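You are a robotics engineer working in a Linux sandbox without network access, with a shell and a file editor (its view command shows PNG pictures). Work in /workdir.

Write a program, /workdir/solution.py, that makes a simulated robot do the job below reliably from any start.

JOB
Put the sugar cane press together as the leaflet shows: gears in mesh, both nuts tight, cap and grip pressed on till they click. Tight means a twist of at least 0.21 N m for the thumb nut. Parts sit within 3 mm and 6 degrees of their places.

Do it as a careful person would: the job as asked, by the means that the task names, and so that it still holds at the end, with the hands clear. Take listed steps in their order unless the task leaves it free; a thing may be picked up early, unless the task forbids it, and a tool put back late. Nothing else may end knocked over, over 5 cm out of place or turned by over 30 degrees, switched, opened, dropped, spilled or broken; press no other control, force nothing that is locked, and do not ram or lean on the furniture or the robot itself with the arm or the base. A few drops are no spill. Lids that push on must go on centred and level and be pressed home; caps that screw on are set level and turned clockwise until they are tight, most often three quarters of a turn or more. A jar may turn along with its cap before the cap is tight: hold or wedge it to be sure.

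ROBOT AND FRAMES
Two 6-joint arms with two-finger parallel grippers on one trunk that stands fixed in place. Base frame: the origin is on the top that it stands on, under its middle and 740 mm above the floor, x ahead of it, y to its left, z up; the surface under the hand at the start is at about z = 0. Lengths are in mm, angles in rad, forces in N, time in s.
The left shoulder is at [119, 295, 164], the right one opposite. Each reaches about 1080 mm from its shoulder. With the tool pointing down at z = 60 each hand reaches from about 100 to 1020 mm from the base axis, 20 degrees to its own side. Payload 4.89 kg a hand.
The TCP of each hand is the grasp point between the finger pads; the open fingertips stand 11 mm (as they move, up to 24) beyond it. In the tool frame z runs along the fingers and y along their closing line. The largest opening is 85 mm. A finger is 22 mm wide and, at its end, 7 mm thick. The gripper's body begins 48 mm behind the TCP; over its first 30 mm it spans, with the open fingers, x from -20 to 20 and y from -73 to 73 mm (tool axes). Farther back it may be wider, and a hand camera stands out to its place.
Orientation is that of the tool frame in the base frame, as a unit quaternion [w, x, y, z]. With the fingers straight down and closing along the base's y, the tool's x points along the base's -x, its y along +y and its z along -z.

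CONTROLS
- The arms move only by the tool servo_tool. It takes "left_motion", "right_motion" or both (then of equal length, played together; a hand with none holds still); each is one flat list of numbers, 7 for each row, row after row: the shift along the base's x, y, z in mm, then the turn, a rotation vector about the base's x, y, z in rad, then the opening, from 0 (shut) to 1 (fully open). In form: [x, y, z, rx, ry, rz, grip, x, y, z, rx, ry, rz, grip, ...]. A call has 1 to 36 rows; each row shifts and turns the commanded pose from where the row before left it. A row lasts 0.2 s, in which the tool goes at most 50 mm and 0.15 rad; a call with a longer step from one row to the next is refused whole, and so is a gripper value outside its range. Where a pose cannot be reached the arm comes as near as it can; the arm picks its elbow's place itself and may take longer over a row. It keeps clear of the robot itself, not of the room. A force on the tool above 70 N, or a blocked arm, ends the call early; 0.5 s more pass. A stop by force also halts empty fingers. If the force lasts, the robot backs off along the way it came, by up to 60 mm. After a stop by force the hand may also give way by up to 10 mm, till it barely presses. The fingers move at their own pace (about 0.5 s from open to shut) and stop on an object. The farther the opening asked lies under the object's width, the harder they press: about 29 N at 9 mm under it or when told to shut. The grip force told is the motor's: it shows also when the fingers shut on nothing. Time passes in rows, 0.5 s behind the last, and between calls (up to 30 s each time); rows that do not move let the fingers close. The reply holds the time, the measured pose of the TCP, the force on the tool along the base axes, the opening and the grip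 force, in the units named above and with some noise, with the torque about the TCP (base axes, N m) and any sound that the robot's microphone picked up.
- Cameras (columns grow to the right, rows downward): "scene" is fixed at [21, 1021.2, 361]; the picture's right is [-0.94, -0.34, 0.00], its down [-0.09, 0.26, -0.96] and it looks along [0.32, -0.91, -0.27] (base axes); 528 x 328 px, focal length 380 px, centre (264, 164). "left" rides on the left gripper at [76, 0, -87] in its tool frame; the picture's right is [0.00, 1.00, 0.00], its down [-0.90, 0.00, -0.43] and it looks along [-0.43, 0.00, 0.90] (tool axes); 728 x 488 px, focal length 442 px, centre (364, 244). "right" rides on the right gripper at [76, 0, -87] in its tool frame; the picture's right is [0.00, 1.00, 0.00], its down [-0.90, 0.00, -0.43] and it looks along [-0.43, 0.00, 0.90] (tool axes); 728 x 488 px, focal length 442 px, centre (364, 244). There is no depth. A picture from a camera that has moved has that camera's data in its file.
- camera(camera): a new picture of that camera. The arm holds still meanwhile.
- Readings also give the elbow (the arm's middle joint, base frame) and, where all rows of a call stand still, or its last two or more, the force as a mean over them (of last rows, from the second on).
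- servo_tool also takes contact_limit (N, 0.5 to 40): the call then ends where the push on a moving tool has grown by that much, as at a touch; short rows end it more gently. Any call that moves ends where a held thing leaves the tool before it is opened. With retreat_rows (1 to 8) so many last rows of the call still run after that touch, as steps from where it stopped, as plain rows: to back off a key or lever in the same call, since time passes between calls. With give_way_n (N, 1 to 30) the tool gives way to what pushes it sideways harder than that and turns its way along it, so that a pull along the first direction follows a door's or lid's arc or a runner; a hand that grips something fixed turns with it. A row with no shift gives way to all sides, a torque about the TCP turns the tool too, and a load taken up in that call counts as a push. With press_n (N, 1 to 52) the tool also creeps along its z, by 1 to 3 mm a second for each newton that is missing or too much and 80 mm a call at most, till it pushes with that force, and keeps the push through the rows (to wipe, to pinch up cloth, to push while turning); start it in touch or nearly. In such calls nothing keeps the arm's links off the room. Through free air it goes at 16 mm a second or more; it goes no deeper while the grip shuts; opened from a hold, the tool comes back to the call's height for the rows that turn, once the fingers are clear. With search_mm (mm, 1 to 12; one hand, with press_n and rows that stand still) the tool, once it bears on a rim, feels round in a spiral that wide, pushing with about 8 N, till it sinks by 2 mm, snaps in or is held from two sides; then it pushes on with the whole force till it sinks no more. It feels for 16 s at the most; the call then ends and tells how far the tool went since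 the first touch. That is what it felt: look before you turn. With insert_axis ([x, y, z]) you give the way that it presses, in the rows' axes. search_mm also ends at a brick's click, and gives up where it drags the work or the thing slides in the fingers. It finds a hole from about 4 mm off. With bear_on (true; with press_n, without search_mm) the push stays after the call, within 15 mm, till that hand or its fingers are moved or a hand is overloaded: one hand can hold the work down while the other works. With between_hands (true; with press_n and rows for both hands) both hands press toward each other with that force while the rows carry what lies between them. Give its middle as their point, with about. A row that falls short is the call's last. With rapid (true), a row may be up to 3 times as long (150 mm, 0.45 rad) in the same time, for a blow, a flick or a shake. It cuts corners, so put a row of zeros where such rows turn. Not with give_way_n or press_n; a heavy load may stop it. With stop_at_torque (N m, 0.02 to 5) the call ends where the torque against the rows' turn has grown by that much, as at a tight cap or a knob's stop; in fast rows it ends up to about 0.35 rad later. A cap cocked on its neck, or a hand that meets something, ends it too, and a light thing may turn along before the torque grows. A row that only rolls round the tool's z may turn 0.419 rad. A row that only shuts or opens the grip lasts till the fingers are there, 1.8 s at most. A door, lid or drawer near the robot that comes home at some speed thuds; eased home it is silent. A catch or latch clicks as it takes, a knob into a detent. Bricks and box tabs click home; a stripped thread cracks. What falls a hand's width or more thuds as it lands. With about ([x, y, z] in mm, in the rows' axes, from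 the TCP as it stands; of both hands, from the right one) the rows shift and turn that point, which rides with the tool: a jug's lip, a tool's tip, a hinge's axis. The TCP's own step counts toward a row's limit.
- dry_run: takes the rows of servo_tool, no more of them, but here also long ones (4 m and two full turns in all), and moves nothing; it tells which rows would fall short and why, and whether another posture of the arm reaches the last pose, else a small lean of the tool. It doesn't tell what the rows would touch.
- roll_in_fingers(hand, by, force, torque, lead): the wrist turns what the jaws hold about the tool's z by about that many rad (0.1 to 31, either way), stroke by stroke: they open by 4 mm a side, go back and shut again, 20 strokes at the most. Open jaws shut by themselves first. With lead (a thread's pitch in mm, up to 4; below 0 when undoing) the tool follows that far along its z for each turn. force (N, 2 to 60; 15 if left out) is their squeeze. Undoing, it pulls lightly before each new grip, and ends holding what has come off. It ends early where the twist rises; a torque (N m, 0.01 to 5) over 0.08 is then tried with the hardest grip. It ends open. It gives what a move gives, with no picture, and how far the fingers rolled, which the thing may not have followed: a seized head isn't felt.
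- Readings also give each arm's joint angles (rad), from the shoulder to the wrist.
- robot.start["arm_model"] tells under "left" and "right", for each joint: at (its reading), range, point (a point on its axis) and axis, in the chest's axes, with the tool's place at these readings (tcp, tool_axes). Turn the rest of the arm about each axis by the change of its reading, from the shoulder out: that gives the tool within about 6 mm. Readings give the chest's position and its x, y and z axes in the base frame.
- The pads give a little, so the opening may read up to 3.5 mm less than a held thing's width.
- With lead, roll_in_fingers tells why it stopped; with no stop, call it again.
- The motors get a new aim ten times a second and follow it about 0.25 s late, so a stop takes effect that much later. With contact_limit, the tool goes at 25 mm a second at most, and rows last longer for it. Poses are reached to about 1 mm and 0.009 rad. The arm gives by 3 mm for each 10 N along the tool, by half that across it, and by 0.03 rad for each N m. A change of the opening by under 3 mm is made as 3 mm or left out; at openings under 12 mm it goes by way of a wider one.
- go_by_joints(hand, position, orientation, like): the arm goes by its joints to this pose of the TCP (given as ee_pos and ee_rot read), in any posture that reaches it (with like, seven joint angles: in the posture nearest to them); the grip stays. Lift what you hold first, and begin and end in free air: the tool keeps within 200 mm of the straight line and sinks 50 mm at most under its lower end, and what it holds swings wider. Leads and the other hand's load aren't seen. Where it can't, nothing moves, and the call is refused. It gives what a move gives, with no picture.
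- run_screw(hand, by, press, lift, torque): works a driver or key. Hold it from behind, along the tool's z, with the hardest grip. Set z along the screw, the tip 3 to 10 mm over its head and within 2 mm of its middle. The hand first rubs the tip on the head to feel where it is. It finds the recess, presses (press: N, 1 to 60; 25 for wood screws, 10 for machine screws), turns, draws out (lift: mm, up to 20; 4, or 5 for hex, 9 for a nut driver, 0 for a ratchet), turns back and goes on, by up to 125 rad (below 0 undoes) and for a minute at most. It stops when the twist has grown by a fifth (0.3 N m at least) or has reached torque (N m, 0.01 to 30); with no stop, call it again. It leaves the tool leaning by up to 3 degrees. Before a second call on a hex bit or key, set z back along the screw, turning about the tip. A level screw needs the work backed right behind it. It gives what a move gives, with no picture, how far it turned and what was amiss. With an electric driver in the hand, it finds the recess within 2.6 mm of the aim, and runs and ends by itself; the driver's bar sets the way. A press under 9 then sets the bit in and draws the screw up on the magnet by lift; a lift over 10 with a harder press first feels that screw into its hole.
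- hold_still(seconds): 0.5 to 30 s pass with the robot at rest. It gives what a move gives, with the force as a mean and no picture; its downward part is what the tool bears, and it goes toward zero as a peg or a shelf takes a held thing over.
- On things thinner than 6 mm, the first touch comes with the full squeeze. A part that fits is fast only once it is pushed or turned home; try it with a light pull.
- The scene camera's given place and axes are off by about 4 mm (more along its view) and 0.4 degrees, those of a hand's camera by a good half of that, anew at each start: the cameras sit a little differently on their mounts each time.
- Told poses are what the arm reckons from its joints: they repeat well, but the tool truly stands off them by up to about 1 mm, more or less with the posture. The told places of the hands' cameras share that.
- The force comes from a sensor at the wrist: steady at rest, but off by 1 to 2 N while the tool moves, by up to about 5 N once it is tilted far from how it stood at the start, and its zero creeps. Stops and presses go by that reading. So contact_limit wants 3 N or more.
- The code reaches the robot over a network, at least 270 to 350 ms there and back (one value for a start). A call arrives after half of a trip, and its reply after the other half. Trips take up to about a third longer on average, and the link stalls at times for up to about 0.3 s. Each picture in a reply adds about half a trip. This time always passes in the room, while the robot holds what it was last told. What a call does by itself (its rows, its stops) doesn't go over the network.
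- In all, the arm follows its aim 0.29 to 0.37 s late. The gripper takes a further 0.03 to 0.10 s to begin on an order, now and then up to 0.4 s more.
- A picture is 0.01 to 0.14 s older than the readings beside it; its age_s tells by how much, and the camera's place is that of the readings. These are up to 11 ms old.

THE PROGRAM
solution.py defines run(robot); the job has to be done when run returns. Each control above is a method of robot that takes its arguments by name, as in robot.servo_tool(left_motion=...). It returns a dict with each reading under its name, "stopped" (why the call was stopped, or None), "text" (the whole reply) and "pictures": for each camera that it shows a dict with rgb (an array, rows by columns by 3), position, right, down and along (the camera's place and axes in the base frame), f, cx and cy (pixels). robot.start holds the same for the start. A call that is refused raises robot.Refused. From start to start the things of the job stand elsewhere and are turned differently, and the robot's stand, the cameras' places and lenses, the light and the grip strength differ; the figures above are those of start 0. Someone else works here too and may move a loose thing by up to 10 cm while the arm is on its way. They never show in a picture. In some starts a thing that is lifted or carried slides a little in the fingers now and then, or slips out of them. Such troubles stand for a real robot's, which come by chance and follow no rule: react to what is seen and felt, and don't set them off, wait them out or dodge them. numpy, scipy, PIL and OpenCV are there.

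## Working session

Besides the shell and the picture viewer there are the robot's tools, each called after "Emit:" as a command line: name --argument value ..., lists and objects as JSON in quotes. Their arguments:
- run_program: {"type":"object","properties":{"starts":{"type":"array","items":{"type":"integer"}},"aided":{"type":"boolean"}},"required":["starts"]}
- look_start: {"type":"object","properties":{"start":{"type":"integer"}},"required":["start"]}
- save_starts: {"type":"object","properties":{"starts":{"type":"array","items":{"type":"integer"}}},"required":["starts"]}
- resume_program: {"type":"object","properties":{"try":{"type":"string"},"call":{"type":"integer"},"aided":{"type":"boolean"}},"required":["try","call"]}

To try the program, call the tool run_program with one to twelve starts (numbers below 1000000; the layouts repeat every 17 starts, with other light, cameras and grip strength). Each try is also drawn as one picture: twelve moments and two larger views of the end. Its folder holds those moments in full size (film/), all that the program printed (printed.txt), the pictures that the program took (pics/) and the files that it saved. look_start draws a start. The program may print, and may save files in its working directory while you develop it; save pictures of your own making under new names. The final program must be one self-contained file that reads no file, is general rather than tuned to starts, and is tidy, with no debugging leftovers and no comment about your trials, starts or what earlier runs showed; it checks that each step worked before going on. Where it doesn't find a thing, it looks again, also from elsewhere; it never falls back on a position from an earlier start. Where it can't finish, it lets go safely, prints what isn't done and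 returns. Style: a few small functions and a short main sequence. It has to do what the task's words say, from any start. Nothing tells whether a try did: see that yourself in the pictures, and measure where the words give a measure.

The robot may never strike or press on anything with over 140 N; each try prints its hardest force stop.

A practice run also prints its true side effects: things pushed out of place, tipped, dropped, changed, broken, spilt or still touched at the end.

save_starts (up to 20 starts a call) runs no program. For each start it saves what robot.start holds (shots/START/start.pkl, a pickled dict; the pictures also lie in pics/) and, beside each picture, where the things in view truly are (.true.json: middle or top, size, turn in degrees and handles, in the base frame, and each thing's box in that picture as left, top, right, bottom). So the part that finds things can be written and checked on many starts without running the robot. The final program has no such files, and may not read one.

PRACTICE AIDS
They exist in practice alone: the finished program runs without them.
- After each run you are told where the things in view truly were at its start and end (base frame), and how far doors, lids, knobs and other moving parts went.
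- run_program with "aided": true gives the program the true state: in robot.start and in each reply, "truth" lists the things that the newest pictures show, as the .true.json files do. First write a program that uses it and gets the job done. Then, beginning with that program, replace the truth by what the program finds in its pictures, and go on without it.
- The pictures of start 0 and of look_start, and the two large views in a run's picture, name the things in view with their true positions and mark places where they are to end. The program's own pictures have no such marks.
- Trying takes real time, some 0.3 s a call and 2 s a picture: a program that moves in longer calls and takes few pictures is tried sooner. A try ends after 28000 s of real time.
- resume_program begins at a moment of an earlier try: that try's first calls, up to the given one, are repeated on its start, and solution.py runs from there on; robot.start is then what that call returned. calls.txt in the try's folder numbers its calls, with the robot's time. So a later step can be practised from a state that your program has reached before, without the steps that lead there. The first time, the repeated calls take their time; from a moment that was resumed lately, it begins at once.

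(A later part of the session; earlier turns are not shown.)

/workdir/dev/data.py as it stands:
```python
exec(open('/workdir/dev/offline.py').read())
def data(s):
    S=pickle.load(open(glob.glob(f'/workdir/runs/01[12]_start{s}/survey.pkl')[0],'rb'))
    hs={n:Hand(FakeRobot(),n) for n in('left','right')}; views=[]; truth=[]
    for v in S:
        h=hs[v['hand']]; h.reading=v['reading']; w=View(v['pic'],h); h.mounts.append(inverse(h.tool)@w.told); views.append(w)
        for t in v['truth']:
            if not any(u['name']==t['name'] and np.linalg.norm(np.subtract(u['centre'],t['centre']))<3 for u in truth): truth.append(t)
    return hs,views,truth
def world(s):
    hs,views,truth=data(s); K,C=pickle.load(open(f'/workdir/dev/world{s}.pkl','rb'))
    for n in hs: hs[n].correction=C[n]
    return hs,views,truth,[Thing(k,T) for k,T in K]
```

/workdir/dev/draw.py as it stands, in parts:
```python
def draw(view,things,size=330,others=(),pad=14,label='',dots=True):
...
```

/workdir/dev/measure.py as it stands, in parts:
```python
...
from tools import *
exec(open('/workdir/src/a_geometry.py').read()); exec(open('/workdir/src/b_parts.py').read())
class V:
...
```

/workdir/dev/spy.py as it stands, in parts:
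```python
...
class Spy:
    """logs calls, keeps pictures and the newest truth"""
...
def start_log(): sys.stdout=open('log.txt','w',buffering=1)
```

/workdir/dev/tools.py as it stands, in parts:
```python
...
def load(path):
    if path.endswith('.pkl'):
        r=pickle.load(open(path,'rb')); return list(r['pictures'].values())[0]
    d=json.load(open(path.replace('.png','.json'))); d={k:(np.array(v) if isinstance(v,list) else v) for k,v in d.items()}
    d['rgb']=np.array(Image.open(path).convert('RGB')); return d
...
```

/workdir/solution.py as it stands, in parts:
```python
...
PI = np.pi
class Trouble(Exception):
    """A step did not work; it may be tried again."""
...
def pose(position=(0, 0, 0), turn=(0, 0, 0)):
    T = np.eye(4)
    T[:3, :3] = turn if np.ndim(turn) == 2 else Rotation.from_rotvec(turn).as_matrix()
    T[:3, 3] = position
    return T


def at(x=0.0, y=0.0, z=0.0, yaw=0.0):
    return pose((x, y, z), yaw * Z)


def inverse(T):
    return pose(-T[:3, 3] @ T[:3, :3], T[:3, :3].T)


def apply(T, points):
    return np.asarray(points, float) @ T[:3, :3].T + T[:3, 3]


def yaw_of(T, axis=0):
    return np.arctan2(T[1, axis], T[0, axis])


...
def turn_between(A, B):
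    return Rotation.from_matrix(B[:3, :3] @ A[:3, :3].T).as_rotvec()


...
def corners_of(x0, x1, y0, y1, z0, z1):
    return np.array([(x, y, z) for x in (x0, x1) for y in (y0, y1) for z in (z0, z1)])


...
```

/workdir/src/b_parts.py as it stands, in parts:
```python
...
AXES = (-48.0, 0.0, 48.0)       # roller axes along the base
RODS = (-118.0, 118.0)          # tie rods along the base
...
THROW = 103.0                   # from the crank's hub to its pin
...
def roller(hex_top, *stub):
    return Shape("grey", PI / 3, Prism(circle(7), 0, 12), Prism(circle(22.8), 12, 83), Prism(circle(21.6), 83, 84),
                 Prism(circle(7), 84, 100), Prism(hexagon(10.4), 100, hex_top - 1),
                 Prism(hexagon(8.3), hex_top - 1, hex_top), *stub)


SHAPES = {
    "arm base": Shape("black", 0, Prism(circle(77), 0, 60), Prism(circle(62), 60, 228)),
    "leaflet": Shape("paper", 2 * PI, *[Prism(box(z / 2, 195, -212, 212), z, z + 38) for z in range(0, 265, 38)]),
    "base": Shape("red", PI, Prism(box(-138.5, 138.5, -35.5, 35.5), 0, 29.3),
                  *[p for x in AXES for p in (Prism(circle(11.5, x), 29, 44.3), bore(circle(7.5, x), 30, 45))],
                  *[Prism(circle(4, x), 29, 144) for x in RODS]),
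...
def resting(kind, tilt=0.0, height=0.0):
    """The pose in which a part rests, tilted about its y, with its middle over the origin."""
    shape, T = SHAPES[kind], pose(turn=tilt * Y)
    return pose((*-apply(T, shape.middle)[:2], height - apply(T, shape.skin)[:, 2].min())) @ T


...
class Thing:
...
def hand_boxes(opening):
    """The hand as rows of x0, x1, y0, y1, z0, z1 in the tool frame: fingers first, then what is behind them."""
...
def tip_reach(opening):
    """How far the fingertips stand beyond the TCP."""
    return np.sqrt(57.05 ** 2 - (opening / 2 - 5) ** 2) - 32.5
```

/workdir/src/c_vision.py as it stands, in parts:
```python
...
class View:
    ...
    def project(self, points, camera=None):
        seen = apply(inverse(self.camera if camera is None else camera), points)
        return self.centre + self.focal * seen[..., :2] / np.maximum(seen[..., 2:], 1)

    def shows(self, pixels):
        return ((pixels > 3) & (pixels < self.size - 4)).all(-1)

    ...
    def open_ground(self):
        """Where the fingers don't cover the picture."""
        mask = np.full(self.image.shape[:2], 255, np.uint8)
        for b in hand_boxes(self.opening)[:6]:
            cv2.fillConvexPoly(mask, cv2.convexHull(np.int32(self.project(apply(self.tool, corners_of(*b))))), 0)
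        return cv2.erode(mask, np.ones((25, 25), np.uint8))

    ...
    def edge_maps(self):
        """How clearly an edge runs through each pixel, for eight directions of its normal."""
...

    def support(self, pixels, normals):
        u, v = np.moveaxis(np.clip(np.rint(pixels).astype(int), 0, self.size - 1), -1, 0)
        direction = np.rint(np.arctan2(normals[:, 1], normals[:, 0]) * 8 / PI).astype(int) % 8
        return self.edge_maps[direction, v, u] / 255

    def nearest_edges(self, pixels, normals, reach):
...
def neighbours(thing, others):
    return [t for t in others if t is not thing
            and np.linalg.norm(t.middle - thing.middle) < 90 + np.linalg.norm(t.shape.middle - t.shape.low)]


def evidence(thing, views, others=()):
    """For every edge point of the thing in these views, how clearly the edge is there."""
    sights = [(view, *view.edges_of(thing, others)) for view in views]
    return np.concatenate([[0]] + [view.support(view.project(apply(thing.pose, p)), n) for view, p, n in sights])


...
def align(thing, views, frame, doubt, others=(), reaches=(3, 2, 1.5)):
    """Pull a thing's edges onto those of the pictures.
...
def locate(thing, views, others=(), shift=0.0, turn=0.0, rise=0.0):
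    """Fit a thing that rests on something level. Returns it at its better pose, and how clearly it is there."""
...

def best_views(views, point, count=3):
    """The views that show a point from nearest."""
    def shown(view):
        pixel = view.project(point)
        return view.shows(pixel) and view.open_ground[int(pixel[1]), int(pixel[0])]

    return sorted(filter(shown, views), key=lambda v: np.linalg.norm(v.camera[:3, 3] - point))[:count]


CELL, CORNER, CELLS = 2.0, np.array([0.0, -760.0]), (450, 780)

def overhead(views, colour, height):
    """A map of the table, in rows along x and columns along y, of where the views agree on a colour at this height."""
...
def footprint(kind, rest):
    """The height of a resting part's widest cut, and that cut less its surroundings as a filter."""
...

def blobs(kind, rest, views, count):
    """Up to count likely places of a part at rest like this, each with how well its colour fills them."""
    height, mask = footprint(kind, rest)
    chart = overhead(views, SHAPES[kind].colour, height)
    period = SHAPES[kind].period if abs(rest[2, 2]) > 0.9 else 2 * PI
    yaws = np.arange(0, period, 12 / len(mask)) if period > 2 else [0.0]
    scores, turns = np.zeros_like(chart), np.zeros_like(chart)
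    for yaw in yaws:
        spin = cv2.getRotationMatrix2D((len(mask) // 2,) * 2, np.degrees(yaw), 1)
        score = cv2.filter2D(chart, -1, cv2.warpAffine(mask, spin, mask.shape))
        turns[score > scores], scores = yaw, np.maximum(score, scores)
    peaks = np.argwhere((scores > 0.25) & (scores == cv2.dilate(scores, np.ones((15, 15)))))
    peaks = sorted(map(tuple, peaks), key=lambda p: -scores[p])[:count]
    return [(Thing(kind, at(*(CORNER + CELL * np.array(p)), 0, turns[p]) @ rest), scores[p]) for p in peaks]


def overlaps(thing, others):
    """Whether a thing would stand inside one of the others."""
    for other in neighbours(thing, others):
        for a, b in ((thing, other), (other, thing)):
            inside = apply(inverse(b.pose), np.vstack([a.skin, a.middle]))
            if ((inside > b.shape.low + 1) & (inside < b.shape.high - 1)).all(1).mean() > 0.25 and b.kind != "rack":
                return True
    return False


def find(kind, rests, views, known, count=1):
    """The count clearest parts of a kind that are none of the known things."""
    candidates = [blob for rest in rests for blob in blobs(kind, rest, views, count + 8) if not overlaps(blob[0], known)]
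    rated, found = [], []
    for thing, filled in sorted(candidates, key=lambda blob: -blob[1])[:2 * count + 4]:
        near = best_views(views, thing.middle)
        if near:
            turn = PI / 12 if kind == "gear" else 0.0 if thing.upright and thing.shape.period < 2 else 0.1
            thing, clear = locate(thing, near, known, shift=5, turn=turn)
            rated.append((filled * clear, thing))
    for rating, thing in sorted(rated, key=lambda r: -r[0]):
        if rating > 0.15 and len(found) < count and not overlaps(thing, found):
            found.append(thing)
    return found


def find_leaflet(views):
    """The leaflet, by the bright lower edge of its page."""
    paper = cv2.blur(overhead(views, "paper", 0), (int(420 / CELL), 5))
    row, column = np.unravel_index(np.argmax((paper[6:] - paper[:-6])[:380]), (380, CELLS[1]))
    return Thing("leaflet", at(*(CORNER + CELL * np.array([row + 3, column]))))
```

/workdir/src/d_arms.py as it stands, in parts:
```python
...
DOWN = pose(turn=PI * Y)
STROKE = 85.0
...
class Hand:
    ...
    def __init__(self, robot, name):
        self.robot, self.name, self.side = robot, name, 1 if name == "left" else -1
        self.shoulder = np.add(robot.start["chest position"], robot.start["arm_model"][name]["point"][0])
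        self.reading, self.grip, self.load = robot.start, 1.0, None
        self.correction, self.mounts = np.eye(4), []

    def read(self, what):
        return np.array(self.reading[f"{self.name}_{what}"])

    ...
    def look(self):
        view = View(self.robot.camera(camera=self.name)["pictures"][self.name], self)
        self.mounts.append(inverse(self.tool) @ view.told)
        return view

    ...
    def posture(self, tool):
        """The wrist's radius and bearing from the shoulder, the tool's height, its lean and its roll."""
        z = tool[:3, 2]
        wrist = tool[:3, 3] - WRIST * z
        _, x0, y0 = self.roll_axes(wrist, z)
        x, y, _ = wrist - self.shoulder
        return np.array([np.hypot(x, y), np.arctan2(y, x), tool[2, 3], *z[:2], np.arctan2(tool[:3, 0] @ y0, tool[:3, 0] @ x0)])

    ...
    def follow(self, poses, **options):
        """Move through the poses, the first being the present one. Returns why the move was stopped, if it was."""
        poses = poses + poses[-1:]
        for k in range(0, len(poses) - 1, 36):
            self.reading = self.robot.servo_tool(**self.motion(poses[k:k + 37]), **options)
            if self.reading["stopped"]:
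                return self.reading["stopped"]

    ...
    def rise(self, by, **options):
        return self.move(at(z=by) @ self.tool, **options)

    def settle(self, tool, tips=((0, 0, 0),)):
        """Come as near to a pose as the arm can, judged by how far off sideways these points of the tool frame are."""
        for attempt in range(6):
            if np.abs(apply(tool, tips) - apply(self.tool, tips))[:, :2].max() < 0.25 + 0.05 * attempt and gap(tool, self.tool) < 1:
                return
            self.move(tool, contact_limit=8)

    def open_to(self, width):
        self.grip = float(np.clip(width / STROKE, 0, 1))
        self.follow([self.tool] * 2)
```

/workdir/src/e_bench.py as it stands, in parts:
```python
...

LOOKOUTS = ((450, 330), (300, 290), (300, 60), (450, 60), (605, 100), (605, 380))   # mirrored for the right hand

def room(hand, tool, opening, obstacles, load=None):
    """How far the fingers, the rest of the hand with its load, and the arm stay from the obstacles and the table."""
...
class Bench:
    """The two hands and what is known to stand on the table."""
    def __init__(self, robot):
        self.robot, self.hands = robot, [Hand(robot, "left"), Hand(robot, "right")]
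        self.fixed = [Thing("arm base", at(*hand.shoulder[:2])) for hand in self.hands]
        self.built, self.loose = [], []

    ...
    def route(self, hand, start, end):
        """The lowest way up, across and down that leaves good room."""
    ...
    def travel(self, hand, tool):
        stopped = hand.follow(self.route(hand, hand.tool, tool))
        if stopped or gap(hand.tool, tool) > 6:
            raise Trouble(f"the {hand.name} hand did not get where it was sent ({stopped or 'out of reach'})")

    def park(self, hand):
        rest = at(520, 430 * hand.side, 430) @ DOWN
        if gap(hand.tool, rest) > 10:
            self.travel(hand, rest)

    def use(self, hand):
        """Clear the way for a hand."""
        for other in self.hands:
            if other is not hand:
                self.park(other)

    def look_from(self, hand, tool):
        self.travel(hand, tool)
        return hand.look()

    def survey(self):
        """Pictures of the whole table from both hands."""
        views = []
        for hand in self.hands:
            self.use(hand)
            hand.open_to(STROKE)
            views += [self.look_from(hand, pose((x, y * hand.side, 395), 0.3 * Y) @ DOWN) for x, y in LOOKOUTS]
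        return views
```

```bash
cd /workdir; python3 - <<'E'
p='src/c_vision.py'; s=open(p).read()
s=s.replace("CELL, CORNER, CELLS = 2.0, np.array([0.0, -760.0]), (450, 780)","CELL, CORNER, CELLS = 2.0, np.array([-80.0, -760.0]), (470, 780)")
s=s.replace("[:380]), (380, CELLS[1]))","[:420]), (420, CELLS[1]))")
old=s[s.index("def blobs("):s.index("def overlaps(")]
new='''def blobs(kind, rest, views, count):
    """Likely places of a part at rest like this, each with how well its colour fills them."""
    height, mask = footprint(kind, rest)
    chart = overhead(views, SHAPES[kind].colour, height)
    period = SHAPES[kind].period if abs(rest[2, 2]) > 0.9 else 2 * PI
    yaws = np.arange(0, PI, 12 / len(mask)) if period >= PI else np.zeros(1)
    for half in (0, PI) if period > PI else (0,):
        scores, turns = np.zeros_like(chart), np.zeros_like(chart)
        for yaw in half + yaws:
            spin = cv2.getRotationMatrix2D((len(mask) // 2,) * 2, np.degrees(yaw), 1)
            score = cv2.filter2D(chart, -1, cv2.warpAffine(mask, spin, mask.shape))
            turns[score > scores], scores = yaw, np.maximum(score, scores)
        peaks = np.argwhere((scores > 0.25) & (scores == cv2.dilate(scores, np.ones((15, 15)))))
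        for peak in sorted(map(tuple, peaks), key=lambda p: -scores[p])[:count]:
            yield Thing(kind, at(*(CORNER + CELL * np.array(peak)), 0, turns[peak]) @ rest), scores[peak]


'''
s=s.replace(old,new)
s=s.replace("[:2 * count + 4]:","[:2 * count + 5]:")
s+='''

def find_rollers(rests, views, known, count, with_drive):
    """The rollers; the drive roller is the one whose shaft is clearly longer."""
    def longer(roller):
        near, others = best_views(views, roller.middle, 5), neighbours(roller, known)
        drive, side = (evidence(Thing(kind, roller.pose), near, others) - 0.3 for kind in ("drive roller", "side roller"))
        return drive.sum() - side.sum()

    rollers = find("side roller", rests, views, known, count)
    if rollers and with_drive and (len(rollers) == count or max(map(longer, rollers)) > 0):
        max(rollers, key=longer).kind = "drive roller"
    return rollers


def darker_end_first(grip, views):
    """A lying grip's pose, turned so that it begins at the darker end, which has the hole."""
    top = grip.shape.high[0] * Z
    halves = [apply(grip.pose, np.outer(31 + side * np.arange(4, 17, 2), Z)) + top for side in (-1, 1)]
    first, second = (sum(view.brightness(half) for view in best_views(views, grip.middle)) for half in halves)
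    return grip.pose if first < second else pose(grip.middle, PI * Z) @ pose(-grip.middle) @ grip.pose
'''
s=s.replace('''    def support(self, pixels, normals):
        u, v = np.moveaxis(np.clip(np.rint(pixels).astype(int), 0, self.size - 1), -1, 0)
        direction = np.rint(np.arctan2(normals[:, 1], normals[:, 0]) * 8 / PI).astype(int) % 8
        return self.edge_maps[direction, v, u] / 255
''','''    def cells(self, pixels):
        return tuple(np.moveaxis(np.clip(np.rint(pixels).astype(int), 0, self.size - 1), -1, 0)[::-1])

    def brightness(self, points):
        return np.log(self.image[self.cells(self.project(points))].mean())

    def support(self, pixels, normals):
        direction = np.rint(np.arctan2(normals[:, 1], normals[:, 0]) * 8 / PI).astype(int) % 8
        return self.edge_maps[(direction, *self.cells(pixels))] / 255
''')
s=s.replace('''        pixel = view.project(point)
        return view.shows(pixel) and view.open_ground[int(pixel[1]), int(pixel[0])]
''','''        pixel = view.project(point)
        return view.shows(pixel, 30) and view.open_ground[view.cells(pixel)]
''')
s=s.replace('''    def shows(self, pixels):
        return ((pixels > 3) & (pixels < self.size - 4)).all(-1)''','''    def shows(self, pixels, margin=4):
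        return ((pixels > margin) & (pixels < self.size - margin)).all(-1)''')
s=s.replace("def best_views(views, point, count=3):","def best_views(views, point, count=4):")
open(p,'w').write(s)

p='src/e_bench.py'; s=open(p).read()
s=s.replace("LOOKOUTS = ((450, 330), (300, 290), (300, 60), (450, 60), (605, 100), (605, 380))   # mirrored for the right hand",
'''# Where the left hand looks at the table from, as x, y, z and pitch; mirrored for the right hand.
LOOKOUTS = ((450, 330, 395, 0.3), (300, 290, 395, 0.3), (290, 300, 230, 0.9), (260, 70, 230, 0.9),
            (300, 60, 395, 0.3), (450, 60, 395, 0.3), (605, 100, 395, 0.3), (605, 380, 395, 0.3))
STOCK = {"plate": 1, "holder": 1, "rack": 1, "pan": 1, "crank": 1, "side roller": 3, "gear": 3, "spacer": 2,
         "washer": 2, "grip": 1, "bushing": 3, "cap": 1, "nut": 2}
# How the parts may lie about, as tilt and height of the support.
RESTS = {"side roller": [(0, 0), (PI / 2, 0)], "spacer": [(0, 8), (0, 0), (PI / 2, 0)], "washer": [(0, 17), (0, 0)],
         "grip": [(PI / 2, 0), (0, 0)]}''')
s=s.replace('''[Thing("arm base", at(*hand.shoulder[:2])) for hand in self.hands]''','''[Thing("post", at(*place[:2])) for place in [np.zeros(2)] + [hand.shoulder for hand in self.hands]]''')
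old=s[s.index("    def survey(self):"):]
new='''    def survey(self, shift=0.0):
        """Pictures of the whole table from both hands."""
        views = []
        for hand in self.hands:
            self.use(hand)
            hand.open_to(STROKE)
            for x, y, z, pitch in LOOKOUTS:
                views.append(self.look_from(hand, pose((x, (y + shift) * hand.side, z), pitch * Y) @ DOWN))
        return views

    def take_stock(self, views):
        """Find everything that isn't built in yet."""
        self.loose = []
        built = [thing.kind for thing in self.built]
        for kind, count in STOCK.items():
            rests = [resting(kind, *rest) for rest in RESTS.get(kind, [(0, 0)])]
            count -= sum(kind.split()[-1] in name for name in built)
            if count and kind == "side roller":
                self.loose += find_rollers(rests, views, self.things, count, "drive roller" not in built)
            elif count:
                self.loose += find(kind, rests, views, self.things, count)
        for thing in self.loose:
            if thing.kind == "grip" and not thing.upright:
                thing.pose = darker_end_first(thing, views)

    def calibrate(self, hand, views):
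        """Learn how a hand's camera truly sits, and where this arm finds the base, by looking at it from all sides."""
        self.use(hand)
        far = best_views([view for view in views if view.hand is hand], self.built[0].middle, 2)
        base = locate(self.built[0], far, shift=6, turn=0.03)[0]
        close = [self.look_from(hand, base.pose @ at(z=z, yaw=yaw) @ DOWN)
                 for z, yaw in ((230, 0), (230, PI / 2), (230, PI), (110, PI / 2))]
        hand.base, hand.correction = align(base, close + far, base.pose, (3, 3, 0, 0, 0, 0.02, 3, 3, 3, 0.01, 0.01, 0.01),
                                           reaches=(8, 6, 4, 3, 2, 1.5))
        self.built[0].pose = hand.base
        if evidence(self.built[0], close).mean() < 0.45:
            raise Trouble("the base was not seen clearly")
        return close

    def get_bearings(self):
        for hand in self.hands:
            hand.rise(430 - hand.tool[2, 3])
        for hand in sorted(self.hands, key=lambda hand: -hand.side * hand.tool[1, 3]):
            self.park(hand)
        views = self.survey()
        self.fixed.append(find_leaflet(views))
        plate = find("plate", [np.eye(4)], views, self.fixed)
        self.built = find("base", [np.eye(4)], views, self.fixed + plate)
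        if not self.built:
            raise Trouble("the base was not found")
        if self.built[0].pose[1, 0] > 0:
            self.built[0].pose = self.built[0].pose @ at(yaw=PI)
        self.take_stock(views)
        for hand in self.hands[::-1]:
            views += self.calibrate(hand, views)
        self.take_stock(views)
'''
s=s.replace(old,new)
open(p,'w').write(s)
p='src/b_parts.py'; s=open(p).read()
s=s.replace('"arm base"','"post"')
open(p,'w').write(s)
p='src/d_arms.py'; s=open(p).read()
s=s.replace("self.correction, self.mounts = np.eye(4), []","self.correction, self.mounts, self.base = np.eye(4), [], None")
open(p,'w').write(s)
E
sed -i "s/Thing(k,T) for k,T in K/Thing(k.replace('arm base','post'),T) for k,T in K/" dev/data.py
cat > src/f_handling.py <<'E'


# ---------------------------------------------------------------- handling

PAD = 8.0       # from the fingertips back to the point on which a part is held
SLACK = 14.0    # how much wider than a part the fingers open
ROUND = np.arange(24) * PI / 12
ACROSS = np.array([0, PI])


@dataclass
class Hold:
    """How a standing part is held: its width, the height of the fingertips, turns about its z, places along its x."""
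    width: float
    tips: float
    turns: np.ndarray
    places: tuple = (0,)


HOLDS = {"pan": Hold(58.4, 2.5, ACROSS, (-29, 29)), "side roller": Hold(14, 87, ROUND), "drive roller": Hold(14, 87, ROUND),
         "spacer": Hold(20, 62, ROUND), "plate": Hold(50, 2.5, ACROSS), "bushing": Hold(29, 8, ROUND),
         "washer": Hold(24, -3, ROUND), "nut": Hold(27.6, 3, ROUND), "gear": Hold(53.3, 3, ROUND[1::2]),
         "crank": Hold(29, 2.5, ACROSS, (16,)), "grip": Hold(25, 35, ROUND), "cap": Hold(20.6, 3, ROUND)}


@dataclass
class Move:
    """A hand, the part that it takes, the tool's pose in that part's frame, its width there, and where it is to go."""
    hand: Hand
    part: Thing
    grasp: np.ndarray
    width: float
    goal: np.ndarray


def lowest_tip(tool, width):
    return min(apply(tool, corners_of(*b))[:, 2].min() for b in hand_boxes(round(width))[[0, 3]])


def grasps(part, leans):
    """Tool poses that hold a part where it is, with its width there."""
    shape = part.shape
    hold = HOLDS[part.kind] if part.upright else Hold(2 * shape.high[1], shape.skin[:, 2].mean() - PAD, ACROSS)
    for x, turn, lean in itertools.product(hold.places, hold.turns, leans):
        spot = at(*apply(part.pose, (x, 0, hold.tips + PAD)), yaw_of(part.pose, 1) - PI / 2 + turn)
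        tool = spot @ pose(turn=lean * Y) @ DOWN @ at(z=PAD - tip_reach(hold.width))
        yield at(z=max(0.0, 2.5 - lowest_tip(tool, hold.width))) @ tool, hold.width


def plan(bench, parts, goals_for, leans):
    """The roomiest way to take one of the parts to one of its goals that the arm can follow, or None."""
    options, eases = [], {}

    def ease(hand, tool, width):
        key = (hand.name, part, *np.round(tool[:3].ravel(), 2))
        if key not in eases:
            least = (room(hand, tool, width + SLACK, obstacles) / (1.5, 6, 8)).min() * (tool[2, 2] < -0.45)
            eases[key] = min(least, 5) - 0.1 * abs(hand.posture(tool)[5]) - 3 * (1 + tool[2, 2]) if least > 1 else -np.inf
        return eases[key]

    for part, hand in itertools.product(parts, bench.hands):
        obstacles = bench.obstacles(but=part)
        for tool, width in grasps(part, leans):
            grasp = inverse(part.pose) @ tool
            if hand.side * tool[1, 3] > -170 and ease(hand, tool, width) > -np.inf:
                for goal in goals_for(hand):
                    both = ease(hand, tool, width), ease(hand, at(z=10) @ goal @ grasp, width)
                    options.append((min(both) + 0.3 * sum(both) + hand.side * tool[1, 3] / 2000, Move(hand, part, grasp, width, goal)))
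    for score, move in sorted(options, key=lambda option: -option[0])[:25]:
        if score > -np.inf:
            bench.use(move.hand)
            start, end = move.part.pose @ move.grasp, move.goal @ move.grasp
            if move.hand.reaches(bench.route(move.hand, move.hand.tool, start) + bench.route(move.hand, start, end)):
                return move


def pick(bench, move):
    """Take a part, having looked at it from near by."""
    hand, part = move.hand, move.part
    hand.open_to(move.width + SLACK)
    above = at(z=part.skin[:, 2].max() + 22 - lowest_tip(part.pose @ move.grasp, move.width))
    views = [bench.look_from(hand, above @ part.pose @ move.grasp)]
    for stop, shift in ((above, 4.0), (np.eye(4), 0.0)):
        seen, clear = locate(part, views, bench.things, shift, 0.02 * shift * (part.kind[-6:] != "roller" or not part.upright))
        if clear < 0.33:
            raise Trouble(f"the {part.kind} is not where it was")
        part.pose = seen.pose
        hand.settle(stop @ part.pose @ move.grasp)
        if stop is above:
            if hand.move(part.pose @ move.grasp, contact_limit=8):
                raise Trouble(f"the fingers met something beside the {part.kind}")
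            views.append(hand.look())
    hand.open_to(0)
    if not -4.5 < hand.opening - move.width < 2:
        raise Trouble(f"the fingers missed the {part.kind}")
    bench.loose.remove(part)
    inside = inverse(hand.tool) @ part.pose
    hand.load = Thing(part.kind, at(y=-apply(inside, apply(move.grasp, (0, 0, tip_reach(move.width) - PAD)))[1]) @ inside)


def check_load(bench, hand):
    """See how the part sits in the fingers now."""
    view = hand.look()
    pads = view.tool @ at(z=tip_reach(hand.opening) - PAD)
    held = Thing(hand.load.kind, view.tool @ hand.load.pose)
    held.pose = align(held, [view], pads, (3, 0.5, 0.3, 0.01, 0.05, 0.02), bench.built, (6, 4, 3, 2))[0]
    if evidence(held, [view], bench.built).mean() < 0.3:
        raise Trouble(f"the {held.kind} has slipped")
    hand.load = Thing(held.kind, inverse(view.tool) @ held.pose)
    return view


def carry(bench, hand, goal):
    """Bring the held part over its goal, just clear of what stands there."""
    skin, obstacles = Thing(hand.load.kind, goal).skin, bench.obstacles()
    under = cKDTree(skin[:, :2]).query(obstacles[:, :2], distance_upper_bound=8)[0] < 8
    above = at(z=obstacles[under, 2].max(initial=0) + 14 - skin[:, 2].min())
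    bench.travel(hand, above @ goal @ inverse(hand.load.pose))
    return above


def let_go(hand):
    kind, place = hand.load.kind, hand.held.pose
    hand.open_to(hand.opening + 2 + SLACK)
    hand.load = None
    hand.rise(Thing(kind, place).skin[:, 2].max() + 22 - lowest_tip(hand.tool, hand.opening), contact_limit=10)


def free_spots(bench, kind):
    """Poses in which a part could stand on an empty patch of the table."""
    obstacles = cKDTree(bench.obstacles()[:, :2])
    grid = np.mgrid[230:560:15, -400:400:15].reshape(2, -1).T
    grid = grid[np.min([np.hypot(*(grid - hand.shoulder[:2]).T) for hand in bench.hands], axis=0) > 320]
    space = np.minimum(obstacles.query(grid)[0], 170)
    spots = [grid[np.argmax(space * region)] for region in (grid[:, 1] > 0, grid[:, 1] < 0, abs(grid[:, 1]) < 150)]
    return [at(*spot, 0, yaw) @ resting(kind) for spot in spots for yaw in ROUND[::2]]


def fetch(bench, parts):
    """Stand one of the parts, which lie or are hard to get at, on an open patch of the table."""
    goals = free_spots(bench, parts[0].kind)
    move = plan(bench, parts, lambda hand: goals, np.arange(-4, 5) * PI / 12)
    if not move:
        raise Trouble(f"there is no room to take the {parts[0].kind}")
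    hand = move.hand
    pick(bench, move)
    carry(bench, hand, move.goal)
    check_load(bench, hand)
    hand.move(at(z=4) @ move.goal @ inverse(hand.load.pose), contact_limit=4)
    hand.rise(-10, contact_limit=4)
    bench.loose.append(Thing(hand.load.kind, move.goal))
    let_go(hand)
E
cat > src/g_steps.py <<'E'


# ---------------------------------------------------------------- the leaflet's steps

@dataclass
class Step:
    """A part's seat in the base's frame, the height at which its close fit begins, and how far it may drop there."""
    kind: str
    x: float
    z: float
    entry: float
    drop: float = 0.0
    yaw: float = 0.0

    def seat(self, hand):
        return hand.base @ at(self.x, 0, self.z, self.yaw)

    def goals(self, hand):
        period = 0 if "roller" in self.kind else SHAPES[self.kind].period
        return [self.seat(hand) @ at(yaw=yaw) for yaw in (np.arange(0, 2 * PI - 0.01, period) if period else ROUND)]


STEPS = [Step("pan", 0, 30, 44.3),
         Step("side roller", -48, 33, 44.3), Step("drive roller", 0, 33, 44.3), Step("side roller", 48, 33, 44.3),
         *[Step("spacer", x, 30, 144) for x in RODS],
         Step("plate", 0, 119, 144),
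         *[Step("bushing", x, 119, 133, drop=2) for x in AXES],
         *[Step("washer", x, 129, 144, drop=3) for x in RODS],
         *[Step("nut", x, 131, 144) for x in RODS],
         Step("gear", -48, 133, 149, yaw=PI / 12), Step("gear", 48, 133, 149, yaw=PI / 12), Step("gear", 0, 133, 158),
         Step("crank", 0, 147, 158),
         Step("grip", THROW, 157, 187), Step("cap", 0, 158, 167)]


def take(bench, step):
    """Get the step's part into a hand so that it can be put in its place."""
    for _ in range(3):
        parts = [thing for thing in bench.loose if thing.kind == step.kind]
        if not parts:
            raise Trouble(f"no {step.kind} was found")
        move = plan(bench, [part for part in parts if part.upright], step.goals, [0])
        if move:
            pick(bench, move)
            return move
        fetch(bench, parts)
    raise Trouble(f"the {step.kind} is hard to get at")


def slide_on(hand, goal, step):
    """Lower the held part onto its seat, feeling for the fit where it sticks."""
    tool = goal @ inverse(hand.load.pose)
    entry = at(z=step.entry - step.z + 2.5) @ tool
    hand.move(entry, contact_limit=6)
    hand.settle(entry, [hand.load.pose[:3, 3]])
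    for _ in range(3):
        hand.rise(tool[2, 3] - 3 - hand.tool[2, 3], contact_limit=7)
        print("   above seat", hand.held.pose[:3, 3] - goal[:3, 3])
        if hand.tool[2, 3] - tool[2, 3] < step.drop + 2:
            return
        hand.follow([hand.tool], press_n=10, search_mm=4)
    raise Trouble(f"the {step.kind} does not go into its place")


def install(bench, step):
    move = take(bench, step)
    hand = move.hand
    carry(bench, hand, move.goal)
    check_load(bench, hand)
    slide_on(hand, move.goal, step)
    let_go(hand)
    part, clear = locate(Thing(step.kind, move.goal), [hand.look()], bench.built, shift=2, turn=0.02, rise=1)
    bench.built.append(Thing(step.kind, move.goal))
E
cat >> dev/spy.py <<'E'
import base64, zlib, os
SHOTS=[]
def shot(views,things,others=(),label=''):
    for v in views[-1:]:
        try: SHOTS.append(draw(v,things,300,others,pad=18,label=f'{ROBOT.n} '+label))
        except Exception as e: print('shot failed',e)
def flush_shots():
    for k in range(0,len(SHOTS),24):
        o=np.zeros((4*300,6*300,3),np.uint8)
        for j,i in enumerate(SHOTS[k:k+24]): o[j//6*300:j//6*300+i.shape[0],j%6*300:j%6*300+i.shape[1]]=i[:300,:300]
        Image.fromarray(o[:300*(-(-len(SHOTS[k:k+24])//6))]).save(f'shots{k//24}.png')
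NAME={'juice pan':'pan','top plate':'plate','spacer tube':'spacer','bronze bushing':'bushing','gear wheel':'gear','thumb nut':'nut','press crank':'crank','crank grip':'grip','shaft cap':'cap','roller holder':'holder','parts board':'rack'}
def true_of(t):
    c=[u for u in (ROBOT.truth or []) if NAME.get(u['name'],u['name'])==t.kind]
    if not c: return ''
    u=min(c,key=lambda u:np.linalg.norm(t.middle-u['centre'])); return f"true {u['centre']} yaw {u['yaw']} tilt {u.get('tilt')}"
def describe(t): return f"{t.kind} mid {t.middle} yaw {np.degrees(yaw_of(t.pose)):.1f} tilt {np.degrees(np.arccos(min(1,t.pose[2,2]))):.1f}"
def hook(name,after):
    f=globals()[name]
    def g(*a,**k):
        r=f(*a,**k); after(r,*a,**k); return r
    globals()[name]=g
def caller(): return sys._getframe(3).f_code.co_name
def on_locate(r,thing,views,others=(),*a,**k):
    if caller() in ('find','calibrate'): return
    print(f'  #{ROBOT.n} locate[{caller()}] {describe(r[0])} moved {r[0].middle-thing.middle} clear {r[1]:.2f}',true_of(r[0])); shot(views,[r[0]],[o for o in neighbours(thing,others)],f'{caller()} {r[1]:.2f}')
def on_align(r,thing,views,frame,doubt,others=(),*a,**k):
    if caller() in ('locate','calibrate'): return
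    t=Thing(thing.kind,r[0]); c=evidence(t,views,others).mean(); d=inverse(frame)@r[0]@inverse(thing.pose)@frame
    print(f'  #{ROBOT.n} align[{caller()}] {describe(t)} shift {d[:3,3]} turn {np.degrees(turn_between(np.eye(4),d))} clear {c:.2f}',true_of(t)); shot(views,[t],others,f'{caller()} {c:.2f}')
def on_plan(r,bench,parts,*a):
    if r is None: print('  plan: none',[describe(p) for p in parts]); return
    A,B=r.part.pose@r.grasp,r.goal@r.grasp; o=bench.obstacles(but=r.part)
    print(f'  #{ROBOT.n} plan {r.hand.name} {describe(r.part)} from {r.hand.posture(A)} room {room(r.hand,A,r.width+SLACK,o)} to {B[:3,3]} {r.hand.posture(B)[3:]} room {room(r.hand,at(z=10)@B,r.width+SLACK,o)}')
hook('locate',on_locate); hook('align',on_align); hook('plan',on_plan)
def save_state(bench,k):
    st=dict(k=k,n=ROBOT.n,**{g:[(t.kind,t.pose) for t in getattr(bench,g)] for g in('fixed','built','loose')},hands=[(h.correction,h.mount,h.base,h.grip) for h in bench.hands])
    pickle.dump(st,open(f'state{k}.pkl','wb')); print(f'== state {k} at call {ROBOT.n} t={ROBOT.last["time_s"]}')
def load_state(bench,st):
    for g in('fixed','built','loose'): setattr(bench,g,[Thing(*t) for t in st[g]])
    for h,(c,m,b,g) in zip(bench.hands,st['hands']): h.correction,h.mounts,h.base,h.grip=c,[m]*10,b,g
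    ROBOT.n=st['n']
E
cat > dev/main1.py <<'E'
def run(robot):
    global ROBOT
    start_log(); ROBOT=robot=Spy(robot); robot.keep=True
    if STATE: robot.start.setdefault('arm_model',ARM_MODEL)
    bench=Bench(robot); first=0
    try:
        if STATE:
            st=pickle.loads(base64.b64decode(STATE)); load_state(bench,st); first=st['k']
        else:
            bench.get_bearings()
            for t in bench.loose: print(describe(t))
            robot.pics=[]
        for k,step in list(enumerate(STEPS))[first:LAST]:
            save_state(bench,k); print('STEP',k,step)
            install(bench,step)
        save_state(bench,LAST)
    except Exception: traceback.print_exc(file=sys.stdout)
    flush_shots(); pickle.dump(robot.pics,open('pics.pkl','wb'))
E
cat > dev/build.py <<'E'
"""python3 dev/build.py [dev main file [last step [state file]]] -> solution.py"""
import sys,glob,base64,pickle
src=''.join(open(f).read() for f in sorted(glob.glob('/workdir/src/*.py')))
if len(sys.argv)>1:
    src+='\n\n'+open('/workdir/dev/draw.py').read()+'\n'+open('/workdir/dev/spy.py').read()
    src+='\n'+open(f'/workdir/dev/{sys.argv[1]}').read()
    src+=f'\nLAST={sys.argv[2] if len(sys.argv)>2 else 99}\nSTATE=None\n'
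    if len(sys.argv)>3:
        b=open(sys.argv[3],'rb').read(); src+=f'STATE={base64.b64encode(b)!r}\nARM_MODEL={pickle.load(open("/workdir/shots/0/start.pkl","rb"))["arm_model"]!r}\n'; print('resume at call',pickle.loads(b)['n'])
open('/workdir/solution.py','w').write(src); compile(src,'solution.py','exec'); print(len(src.splitlines()),'lines')
E
python3 dev/build.py main1.py 7
```

```text
1136 lines
```

Emit:
run_program --starts '[1]' --aided true

```text
start 1: the program ran to its end; ended at 534 s after 229 calls; force stops 0; side effects: none; picture: runs/013_start1/film.png
truly, at the start (base frame, mm): juice pan middle [372.0, -337.0, 8.0], turned 2.0 degrees; side roller middle [407.0, 462.0, 58.0], turned 68.0 degrees; drive roller middle [541.0, -191.0, 67.0], turned 145.0 degrees; side roller middle [578.0, 261.0, 58.0], turned 145.0 degrees; spacer tube middle [413.0, 269.0, 52.0], turned -87.0 degrees; spacer tube middle [416.0, 209.0, 52.0], turned -87.0 degrees; top plate middle [550.0, -395.0, 5.0], turned -82.0 degrees; bronze bushing middle [455.0, -253.0, 7.0], turned 133.0 degrees; bronze bushing middle [363.0, -252.0, 7.0], turned -85.0 degrees; bronze bushing middle [155.0, -338.0, 7.0], turned -147.0 degrees; gear wheel middle [510.0, -77.0, 7.0], turned -97.0 degrees; press crank middle [201.0, -196.0, 20.0], turned 30.0 degrees; thumb nut middle [472.0, 76.0, 7.0], turned 131.0 degrees; thumb nut middle [456.0, -169.0, 7.0], turned 174.0 degrees; crank grip middle [359.0, -481.0, 13.0], turned 177.0 degrees; shaft cap middle [464.0, 28.0, 8.0], turned -166.0 degrees
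truly, at the end (base frame, mm): juice pan middle [363.0, -49.0, 38.0], turned -90.0 degrees; side roller middle [380.0, -2.0, 90.0], turned -9.0 degrees; drive roller middle [380.0, -50.0, 99.0], turned -149.0 degrees; side roller middle [380.0, -98.0, 90.0], turned 61.0 degrees; spacer tube middle [380.0, 69.0, 74.0], turned -56.0 degrees; spacer tube middle [380.0, -168.0, 74.0], turned -117.0 degrees; top plate middle [381.0, -50.0, 124.0], turned 90.0 degrees; bronze bushing middle [455.0, -253.0, 7.0], turned 133.0 degrees; bronze bushing middle [363.0, -252.0, 7.0], turned -85.0 degrees; gear wheel middle [230.0, 174.0, 7.0], turned -167.0 degrees; bronze bushing middle [155.0, -338.0, 7.0], turned -147.0 degrees; gear wheel middle [510.0, -77.0, 7.0], turned -97.0 degrees; press crank middle [201.0, -196.0, 20.0], turned 30.0 degrees; thumb nut middle [456.0, -169.0, 7.0], turned 174.0 degrees; crank grip middle [359.0, -481.0, 13.0], turned 177.0 degrees; shaft cap middle [464.0, 28.0, 8.0], turned -166.0 degrees
```

```bash
cd /workdir; cat $(ls -d runs/* | tail -1)/log.txt | cut -c1-330
```

```text
plate mid [ 549.82 -392.95    5.  ] yaw 97.9 tilt 0.0
holder mid [501.3  269.32  10.  ] yaw 90.0 tilt 0.0
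rack mid [412.7 293.5   8.5] yaw -87.0 tilt 0.0
pan mid [ 372.43 -334.69    7.25] yaw 1.4 tilt 0.0
crank mid [ 201.05 -195.58   20.  ] yaw 29.1 tilt 0.0
side roller mid [408.3  461.33  58.  ] yaw 0.0 tilt 0.0
side roller mid [578.76 260.29  58.  ] yaw 0.0 tilt 0.0
drive roller mid [ 542.27 -189.73   67.  ] yaw 0.0 tilt 0.0
gear mid [198.18 337.93   7.  ] yaw -5.4 tilt 0.0
gear mid [510.11 -77.06   7.  ] yaw -7.3 tilt 0.0
gear mid [231.21 174.58   7.  ] yaw -17.5 tilt 0.0
spacer mid [413.97 268.8   52.5 ] yaw 0.0 tilt 0.0
spacer mid [417.43 208.9   52.5 ] yaw 0.0 tilt 0.0
washer mid [408.31 378.51  18.  ] yaw 0.0 tilt 0.0
washer mid [411.03 328.55  18.  ] yaw 0.0 tilt 0.0
grip mid [ 358.81 -478.75   12.47] yaw 176.8 tilt 90.0
bushing mid [ 155.38 -336.55    7.  ] yaw 0.0 tilt 0.0
bushing mid [ 362.81 -252.58    7.  ] yaw 0.0 tilt 0.0
bushing mid [ 453.77 -251.84    7.  ] yaw 0.0 tilt 0.0
cap mid [463.77  29.27   8.  ] yaw 0.0 tilt 0.0
nut mid [471.74  76.04   7.  ] yaw 0.0 tilt 0.0
nut mid [ 455.58 -168.66    7.  ] yaw 0.0 tilt 0.0
== state 0 at call 56 t=146.1
STEP 0 Step(kind='pan', x=0, z=30, entry=44.3, drop=0.0, yaw=0.0)
  #58 plan right pan mid [ 372.43 -334.69    7.25] yaw 1.4 tilt 0.0 from [356.07   0.29  21.76   0.     0.    -0.12] room [ 15.3  30.  105.1] to [379.79 -77.56  51.76] [-0.  -0.   2.1] room [17.06 29.9  59.67]
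  #61 locate[pick] pan mid [ 372.27 -334.32    7.25] yaw 1.3 tilt 0.0 moved [-0.16  0.37 -0.  ] clear 0.63 true [372.0, -337.0, 8.0] yaw 2.0 tilt 0
  #65 locate[pick] pan mid [ 372.3  -334.22    7.25] yaw 1.3 tilt 0.0 moved [0.03 0.1  0.  ] clear 0.58 true [372.0, -337.0, 8.0] yaw 2.0 tilt 0
  #68 align[check_load] pan mid [363.89 -49.02  64.35] yaw -90.1 tilt 1.5 shift [-0.4   1.19  0.31] turn [ 0.55 -1.31 -0.22] clear 0.69 true [363.0, -49.0, 66.0] yaw -90.0 tilt 0
   #76 t=218.5 servo_tool right {'contact_limit': 7} pos=[379.3, -78.2, 66.7] F=[0.4, -0.2, -1.2] M=[-0.01, 0.06, 0.0] open=58.1 | stopped in row 1 (right hand): the force on the tool changed by as much as was asked; the commanded pose now lies on the row's line, as far along as the tool got | []
   above seat [ 0.71 -0.62 14.58]
   #77 t=221.9 servo_tool right {'press_n': 10, 'search_mm': 4} pos=[379.0, -79.1, 51.5] F=[0.7, -0.3, 0.6] M=[-0.06, 0.03, -0.01] open=58.1 | stopped in row 1 (right hand): it sank and bears again, or is held from two sides; the commanded pose is now the measured one | []
   #78 t=223.4 servo_tool right {'contact_limit': 7} pos=[379.2, -79.0, 51.4] F=[0.1, -0.7, 1.2] M=[0.42, 0.04, 0.05] open=58.1 | stopped in row 2 (right hand): the force on the tool changed by as much as was asked; the commanded pose now lies on the row's line, as far along as the tool got | []
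   above seat [ 0.38 -1.48 -0.81]
  #81 locate[install] pan mid [363.22 -49.55  36.71] yaw -90.2 tilt 0.0 moved [-0.27 -1.04 -0.54] clear 0.81 true [363.0, -49.0, 38.0] yaw -90.0 tilt 0
== state 1 at call 81 t=227.5
STEP 1 Step(kind='side roller', x=-48, z=33, entry=44.3, drop=0.0, yaw=0.0)
  #83 plan left side roller mid [408.3  461.33  58.  ] yaw 0.0 tilt 0.0 from [350.74   0.12 111.51   0.     0.    -0.01] room [ 30.  30. 138.] to [380.81  -2.43 144.51] [ 0.   -0.    0.12] room [ 30.   30.  117.8]
  #86 locate[pick] side roller mid [408.11 461.73  58.  ] yaw 0.0 tilt 0.0 moved [-0.19  0.4   0.  ] clear 0.38 true [407.0, 462.0, 58.0] yaw 68.0 tilt 0
  #94 locate[pick] side roller mid [408.13 461.91  58.  ] yaw 0.0 tilt 0.0 moved [0.02 0.18 0.  ] clear 0.39 true [407.0, 462.0, 58.0] yaw 68.0 tilt 0
  #98 align[check_load] side roller mid [381.71  -1.91 114.96] yaw -71.9 tilt 0.4 shift [-0.11  0.37  0.71] turn [ 0.29 -0.34 -3.01] clear 0.44 true [381.0, -1.0, 116.0] yaw -6.0 tilt 1
   above seat [-0.3  -0.35 -1.81]
  #108 locate[install] side roller mid [380.98  -2.45  89.65] yaw -66.6 tilt 0.0 moved [ 0.17 -0.02 -1.35] clear 0.44 true [380.0, -2.0, 90.0] yaw -9.0 tilt 0
== state 2 at call 108 t=280.9
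STEP 2 Step(kind='drive roller', x=0, z=33, entry=44.3, drop=0.0, yaw=0.0)
  #110 plan right drive roller mid [ 542.27 -189.73   67.  ] yaw 0.0 tilt 0.0 from [534.42   0.45 111.51   0.     0.    -0.07] room [ 30.   30.  121.8] to [379.89 -48.56 144.51] [ 0.    0.   -0.72] room [ 18.39  30.   104.68]
  #113 locate[pick] drive roller mid [ 541.1  -189.58   67.  ] yaw 0.0 tilt 0.0 moved [-1.17  0.15  0.  ] clear 0.40 true [541.0, -191.0, 67.0] yaw 145.0 tilt 0
  #121 locate[pick] drive roller mid [ 541.21 -189.44   67.  ] yaw 0.0 tilt 0.0 moved [0.11 0.13 0.  ] clear 0.40 true [541.0, -191.0, 67.0] yaw 145.0 tilt 0
  #127 align[check_load] drive roller mid [378.96 -47.21 198.3 ] yaw 52.5 tilt 1.2 shift [-0.67  0.78  0.01] turn [-0.58 -0.96  7.07] clear 0.42 true [380.0, -49.0, 198.0] yaw -156.0 tilt 0
   above seat [-0.89  0.56 -0.92]
  #134 locate[install] drive roller mid [379.34 -48.76  99.64] yaw 80.3 tilt 0.0 moved [-0.55 -0.2  -0.36] clear 0.57 true [380.0, -50.0, 99.0] yaw -149.0 tilt 0
== state 3 at call 134 t=335.9
STEP 3 Step(kind='side roller', x=48, z=33, entry=44.3, drop=0.0, yaw=0.0)
  #136 plan left side roller mid [578.76 260.29  58.  ] yaw 0.0 tilt 0.0 from [542.79  -0.3  111.51   0.     0.    -0.05] room [ 30.    30.   119.31] to [380.75 -98.43 144.51] [-0.   -0.    0.78] room [23.45 30.   89.11]
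  #139 locate[pick] side roller mid [578.91 260.18  58.  ] yaw 0.0 tilt 0.0 moved [ 0.15 -0.11  0.  ] clear 0.36 true [578.0, 261.0, 58.0] yaw 145.0 tilt 0
  #145 locate[pick] side roller mid [578.93 260.45  58.  ] yaw 0.0 tilt 0.0 moved [0.03 0.27 0.  ] clear 0.36 true [578.0, 261.0, 58.0] yaw 145.0 tilt 0
  #148 align[check_load] side roller mid [ 382.05 -100.04  188.17] yaw -90.2 tilt 0.5 shift [-1.42  0.43  0.57] turn [ 0.12 -0.51  0.25] clear 0.46 true [382.0, -98.0, 188.0] yaw 59.0 tilt 1
   above seat [-0.32 -0.78 -0.77]
  #159 locate[install] side roller mid [380.46 -98.87  90.27] yaw -81.8 tilt 0.0 moved [-0.29 -0.44 -0.73] clear 0.65 true [380.0, -98.0, 90.0] yaw 61.0 tilt 0
== state 4 at call 159 t=388.6
STEP 4 Step(kind='spacer', x=-118.0, z=30, entry=144, drop=0.0, yaw=0.0)
  #160 plan left spacer mid [413.97 268.8   52.5 ] yaw 0.0 tilt 0.0 from [384.91  -0.4   94.33   0.    -0.     1.26] room [30.   30.   99.47] to [380.85  67.57 116.33] [ 0.   -0.    0.24] room [13.04 13.08 75.36]
  #163 locate[pick] spacer mid [413.92 268.08  52.5 ] yaw 0.0 tilt 0.0 moved [-0.06 -0.73  0.  ] clear 0.63 true [413.0, 269.0, 52.0] yaw -87.0 tilt 0
  #168 locate[pick] spacer mid [414.02 268.09  52.5 ] yaw 0.0 tilt 0.0 moved [0.11 0.02 0.  ] clear 0.60 true [413.0, 269.0, 52.0] yaw -87.0 tilt 0
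  #177 align[check_load] spacer mid [381.12  67.45 201.96] yaw 29.5 tilt 0.6 shift [-0.4   0.5   0.29] turn [ 0.63 -0.1   0.24] clear 0.63 true [380.0, 68.0, 202.0] yaw -57.0 tilt 0
   #180 t=430.8 servo_tool left {'contact_limit': 7} pos=[381.3, 66.4, 117.0] F=[-0.3, 0.9, 1.1] M=[-0.15, -0.05, 0.03] open=20.0 | stopped in row 4 (left hand): the force on the tool changed by as much as was asked; the commanded pose now lies on the row's line, as far along as the tool got | []
   above seat [ 0.54 -0.6  -0.08]
  #183 locate[install] spacer mid [380.71  67.99  75.2 ] yaw 30.0 tilt 0.0 moved [-0.14  0.42  0.7 ] clear 0.67 true [380.0, 69.0, 74.0] yaw -56.0 tilt 0
== state 5 at call 183 t=435.6
STEP 5 Step(kind='spacer', x=118.0, z=30, entry=144, drop=0.0, yaw=0.0)
  #184 plan left spacer mid [417.43 208.9   52.5 ] yaw 0.0 tilt 0.0 from [415.11  -0.53  94.33   0.    -0.     0.06] room [ 30.    30.   123.67] to [ 380.71 -168.43  116.33] [ 0.   -0.   -0.08] room [13.04 13.08 75.34]
  #187 locate[pick] spacer mid [417.56 208.53  52.5 ] yaw 0.0 tilt 0.0 moved [ 0.14 -0.37  0.  ] clear 0.56 true [416.0, 209.0, 52.0] yaw -87.0 tilt 0
  #193 locate[pick] spacer mid [417.31 208.73  52.5 ] yaw 0.0 tilt 0.0 moved [-0.25  0.2   0.  ] clear 0.57 true [416.0, 209.0, 52.0] yaw -87.0 tilt 0
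  #202 align[check_load] spacer mid [ 381.45 -168.22  202.34] yaw -30.1 tilt 0.3 shift [-0.1   0.54  0.09] turn [ 0.14 -0.13  0.4 ] clear 0.66 true [381.0, -167.0, 202.0] yaw -117.0 tilt 0
   above seat [-0.41 -0.8   0.01]
  #208 locate[install] spacer mid [ 380.06 -168.69   74.8 ] yaw -30.0 tilt 0.0 moved [-0.65 -0.26  0.3 ] clear 0.59 true [380.0, -168.0, 74.0] yaw -117.0 tilt 0
== state 6 at call 208 t=483.6
STEP 6 Step(kind='plate', x=0, z=119, entry=144, drop=0.0, yaw=0.0)
  #210 plan right plate mid [ 549.82 -392.95    5.  ] yaw 97.9 tilt 0.0 from [490.57   0.06  23.43   0.    -0.     1.21] room [ 30.    30.   137.18] to [379.89 -48.56 142.43] [ 0.    0.   -0.98] room [20.53 29.99 78.44]
  #213 locate[pick] plate mid [ 550.34 -393.85    5.  ] yaw 97.9 tilt 0.0 moved [ 0.52 -0.9   0.  ] clear 0.73 true [550.0, -395.0, 5.0] yaw -82.0 tilt 0
  #216 locate[pick] plate mid [ 550.2 -393.9    5. ] yaw 97.9 tilt 0.0 moved [-0.14 -0.05  0.  ] clear 0.70 true [550.0, -395.0, 5.0] yaw -82.0 tilt 0
  #219 align[check_load] plate mid [378.71 -47.62 185.46] yaw -90.4 tilt 0.9 shift [-0.31  1.18 -0.38] turn [-0.35 -0.57 -0.02] clear 0.62 true [380.0, -49.0, 185.0] yaw 90.0 tilt 0
   #226 t=529.5 servo_tool right {'contact_limit': 7} pos=[380.1, -49.1, 142.4] F=[0.6, 0.1, -1.9] M=[-0.11, 0.11, 0.02] open=50.0 | stopped in row 2 (right hand): the force on the tool changed by as much as was asked; the commanded pose now lies on the row's line, as far along as the tool got | []
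   above seat [-0.81 -0.26  0.06]
  #229 locate[install] plate mid [379.35 -49.31 123.56] yaw -90.2 tilt 0.0 moved [-0.54 -0.75 -0.44] clear 0.72 true [381.0, -50.0, 124.0] yaw 90.0 tilt 0
== state 7 at call 229 t=533.4
```

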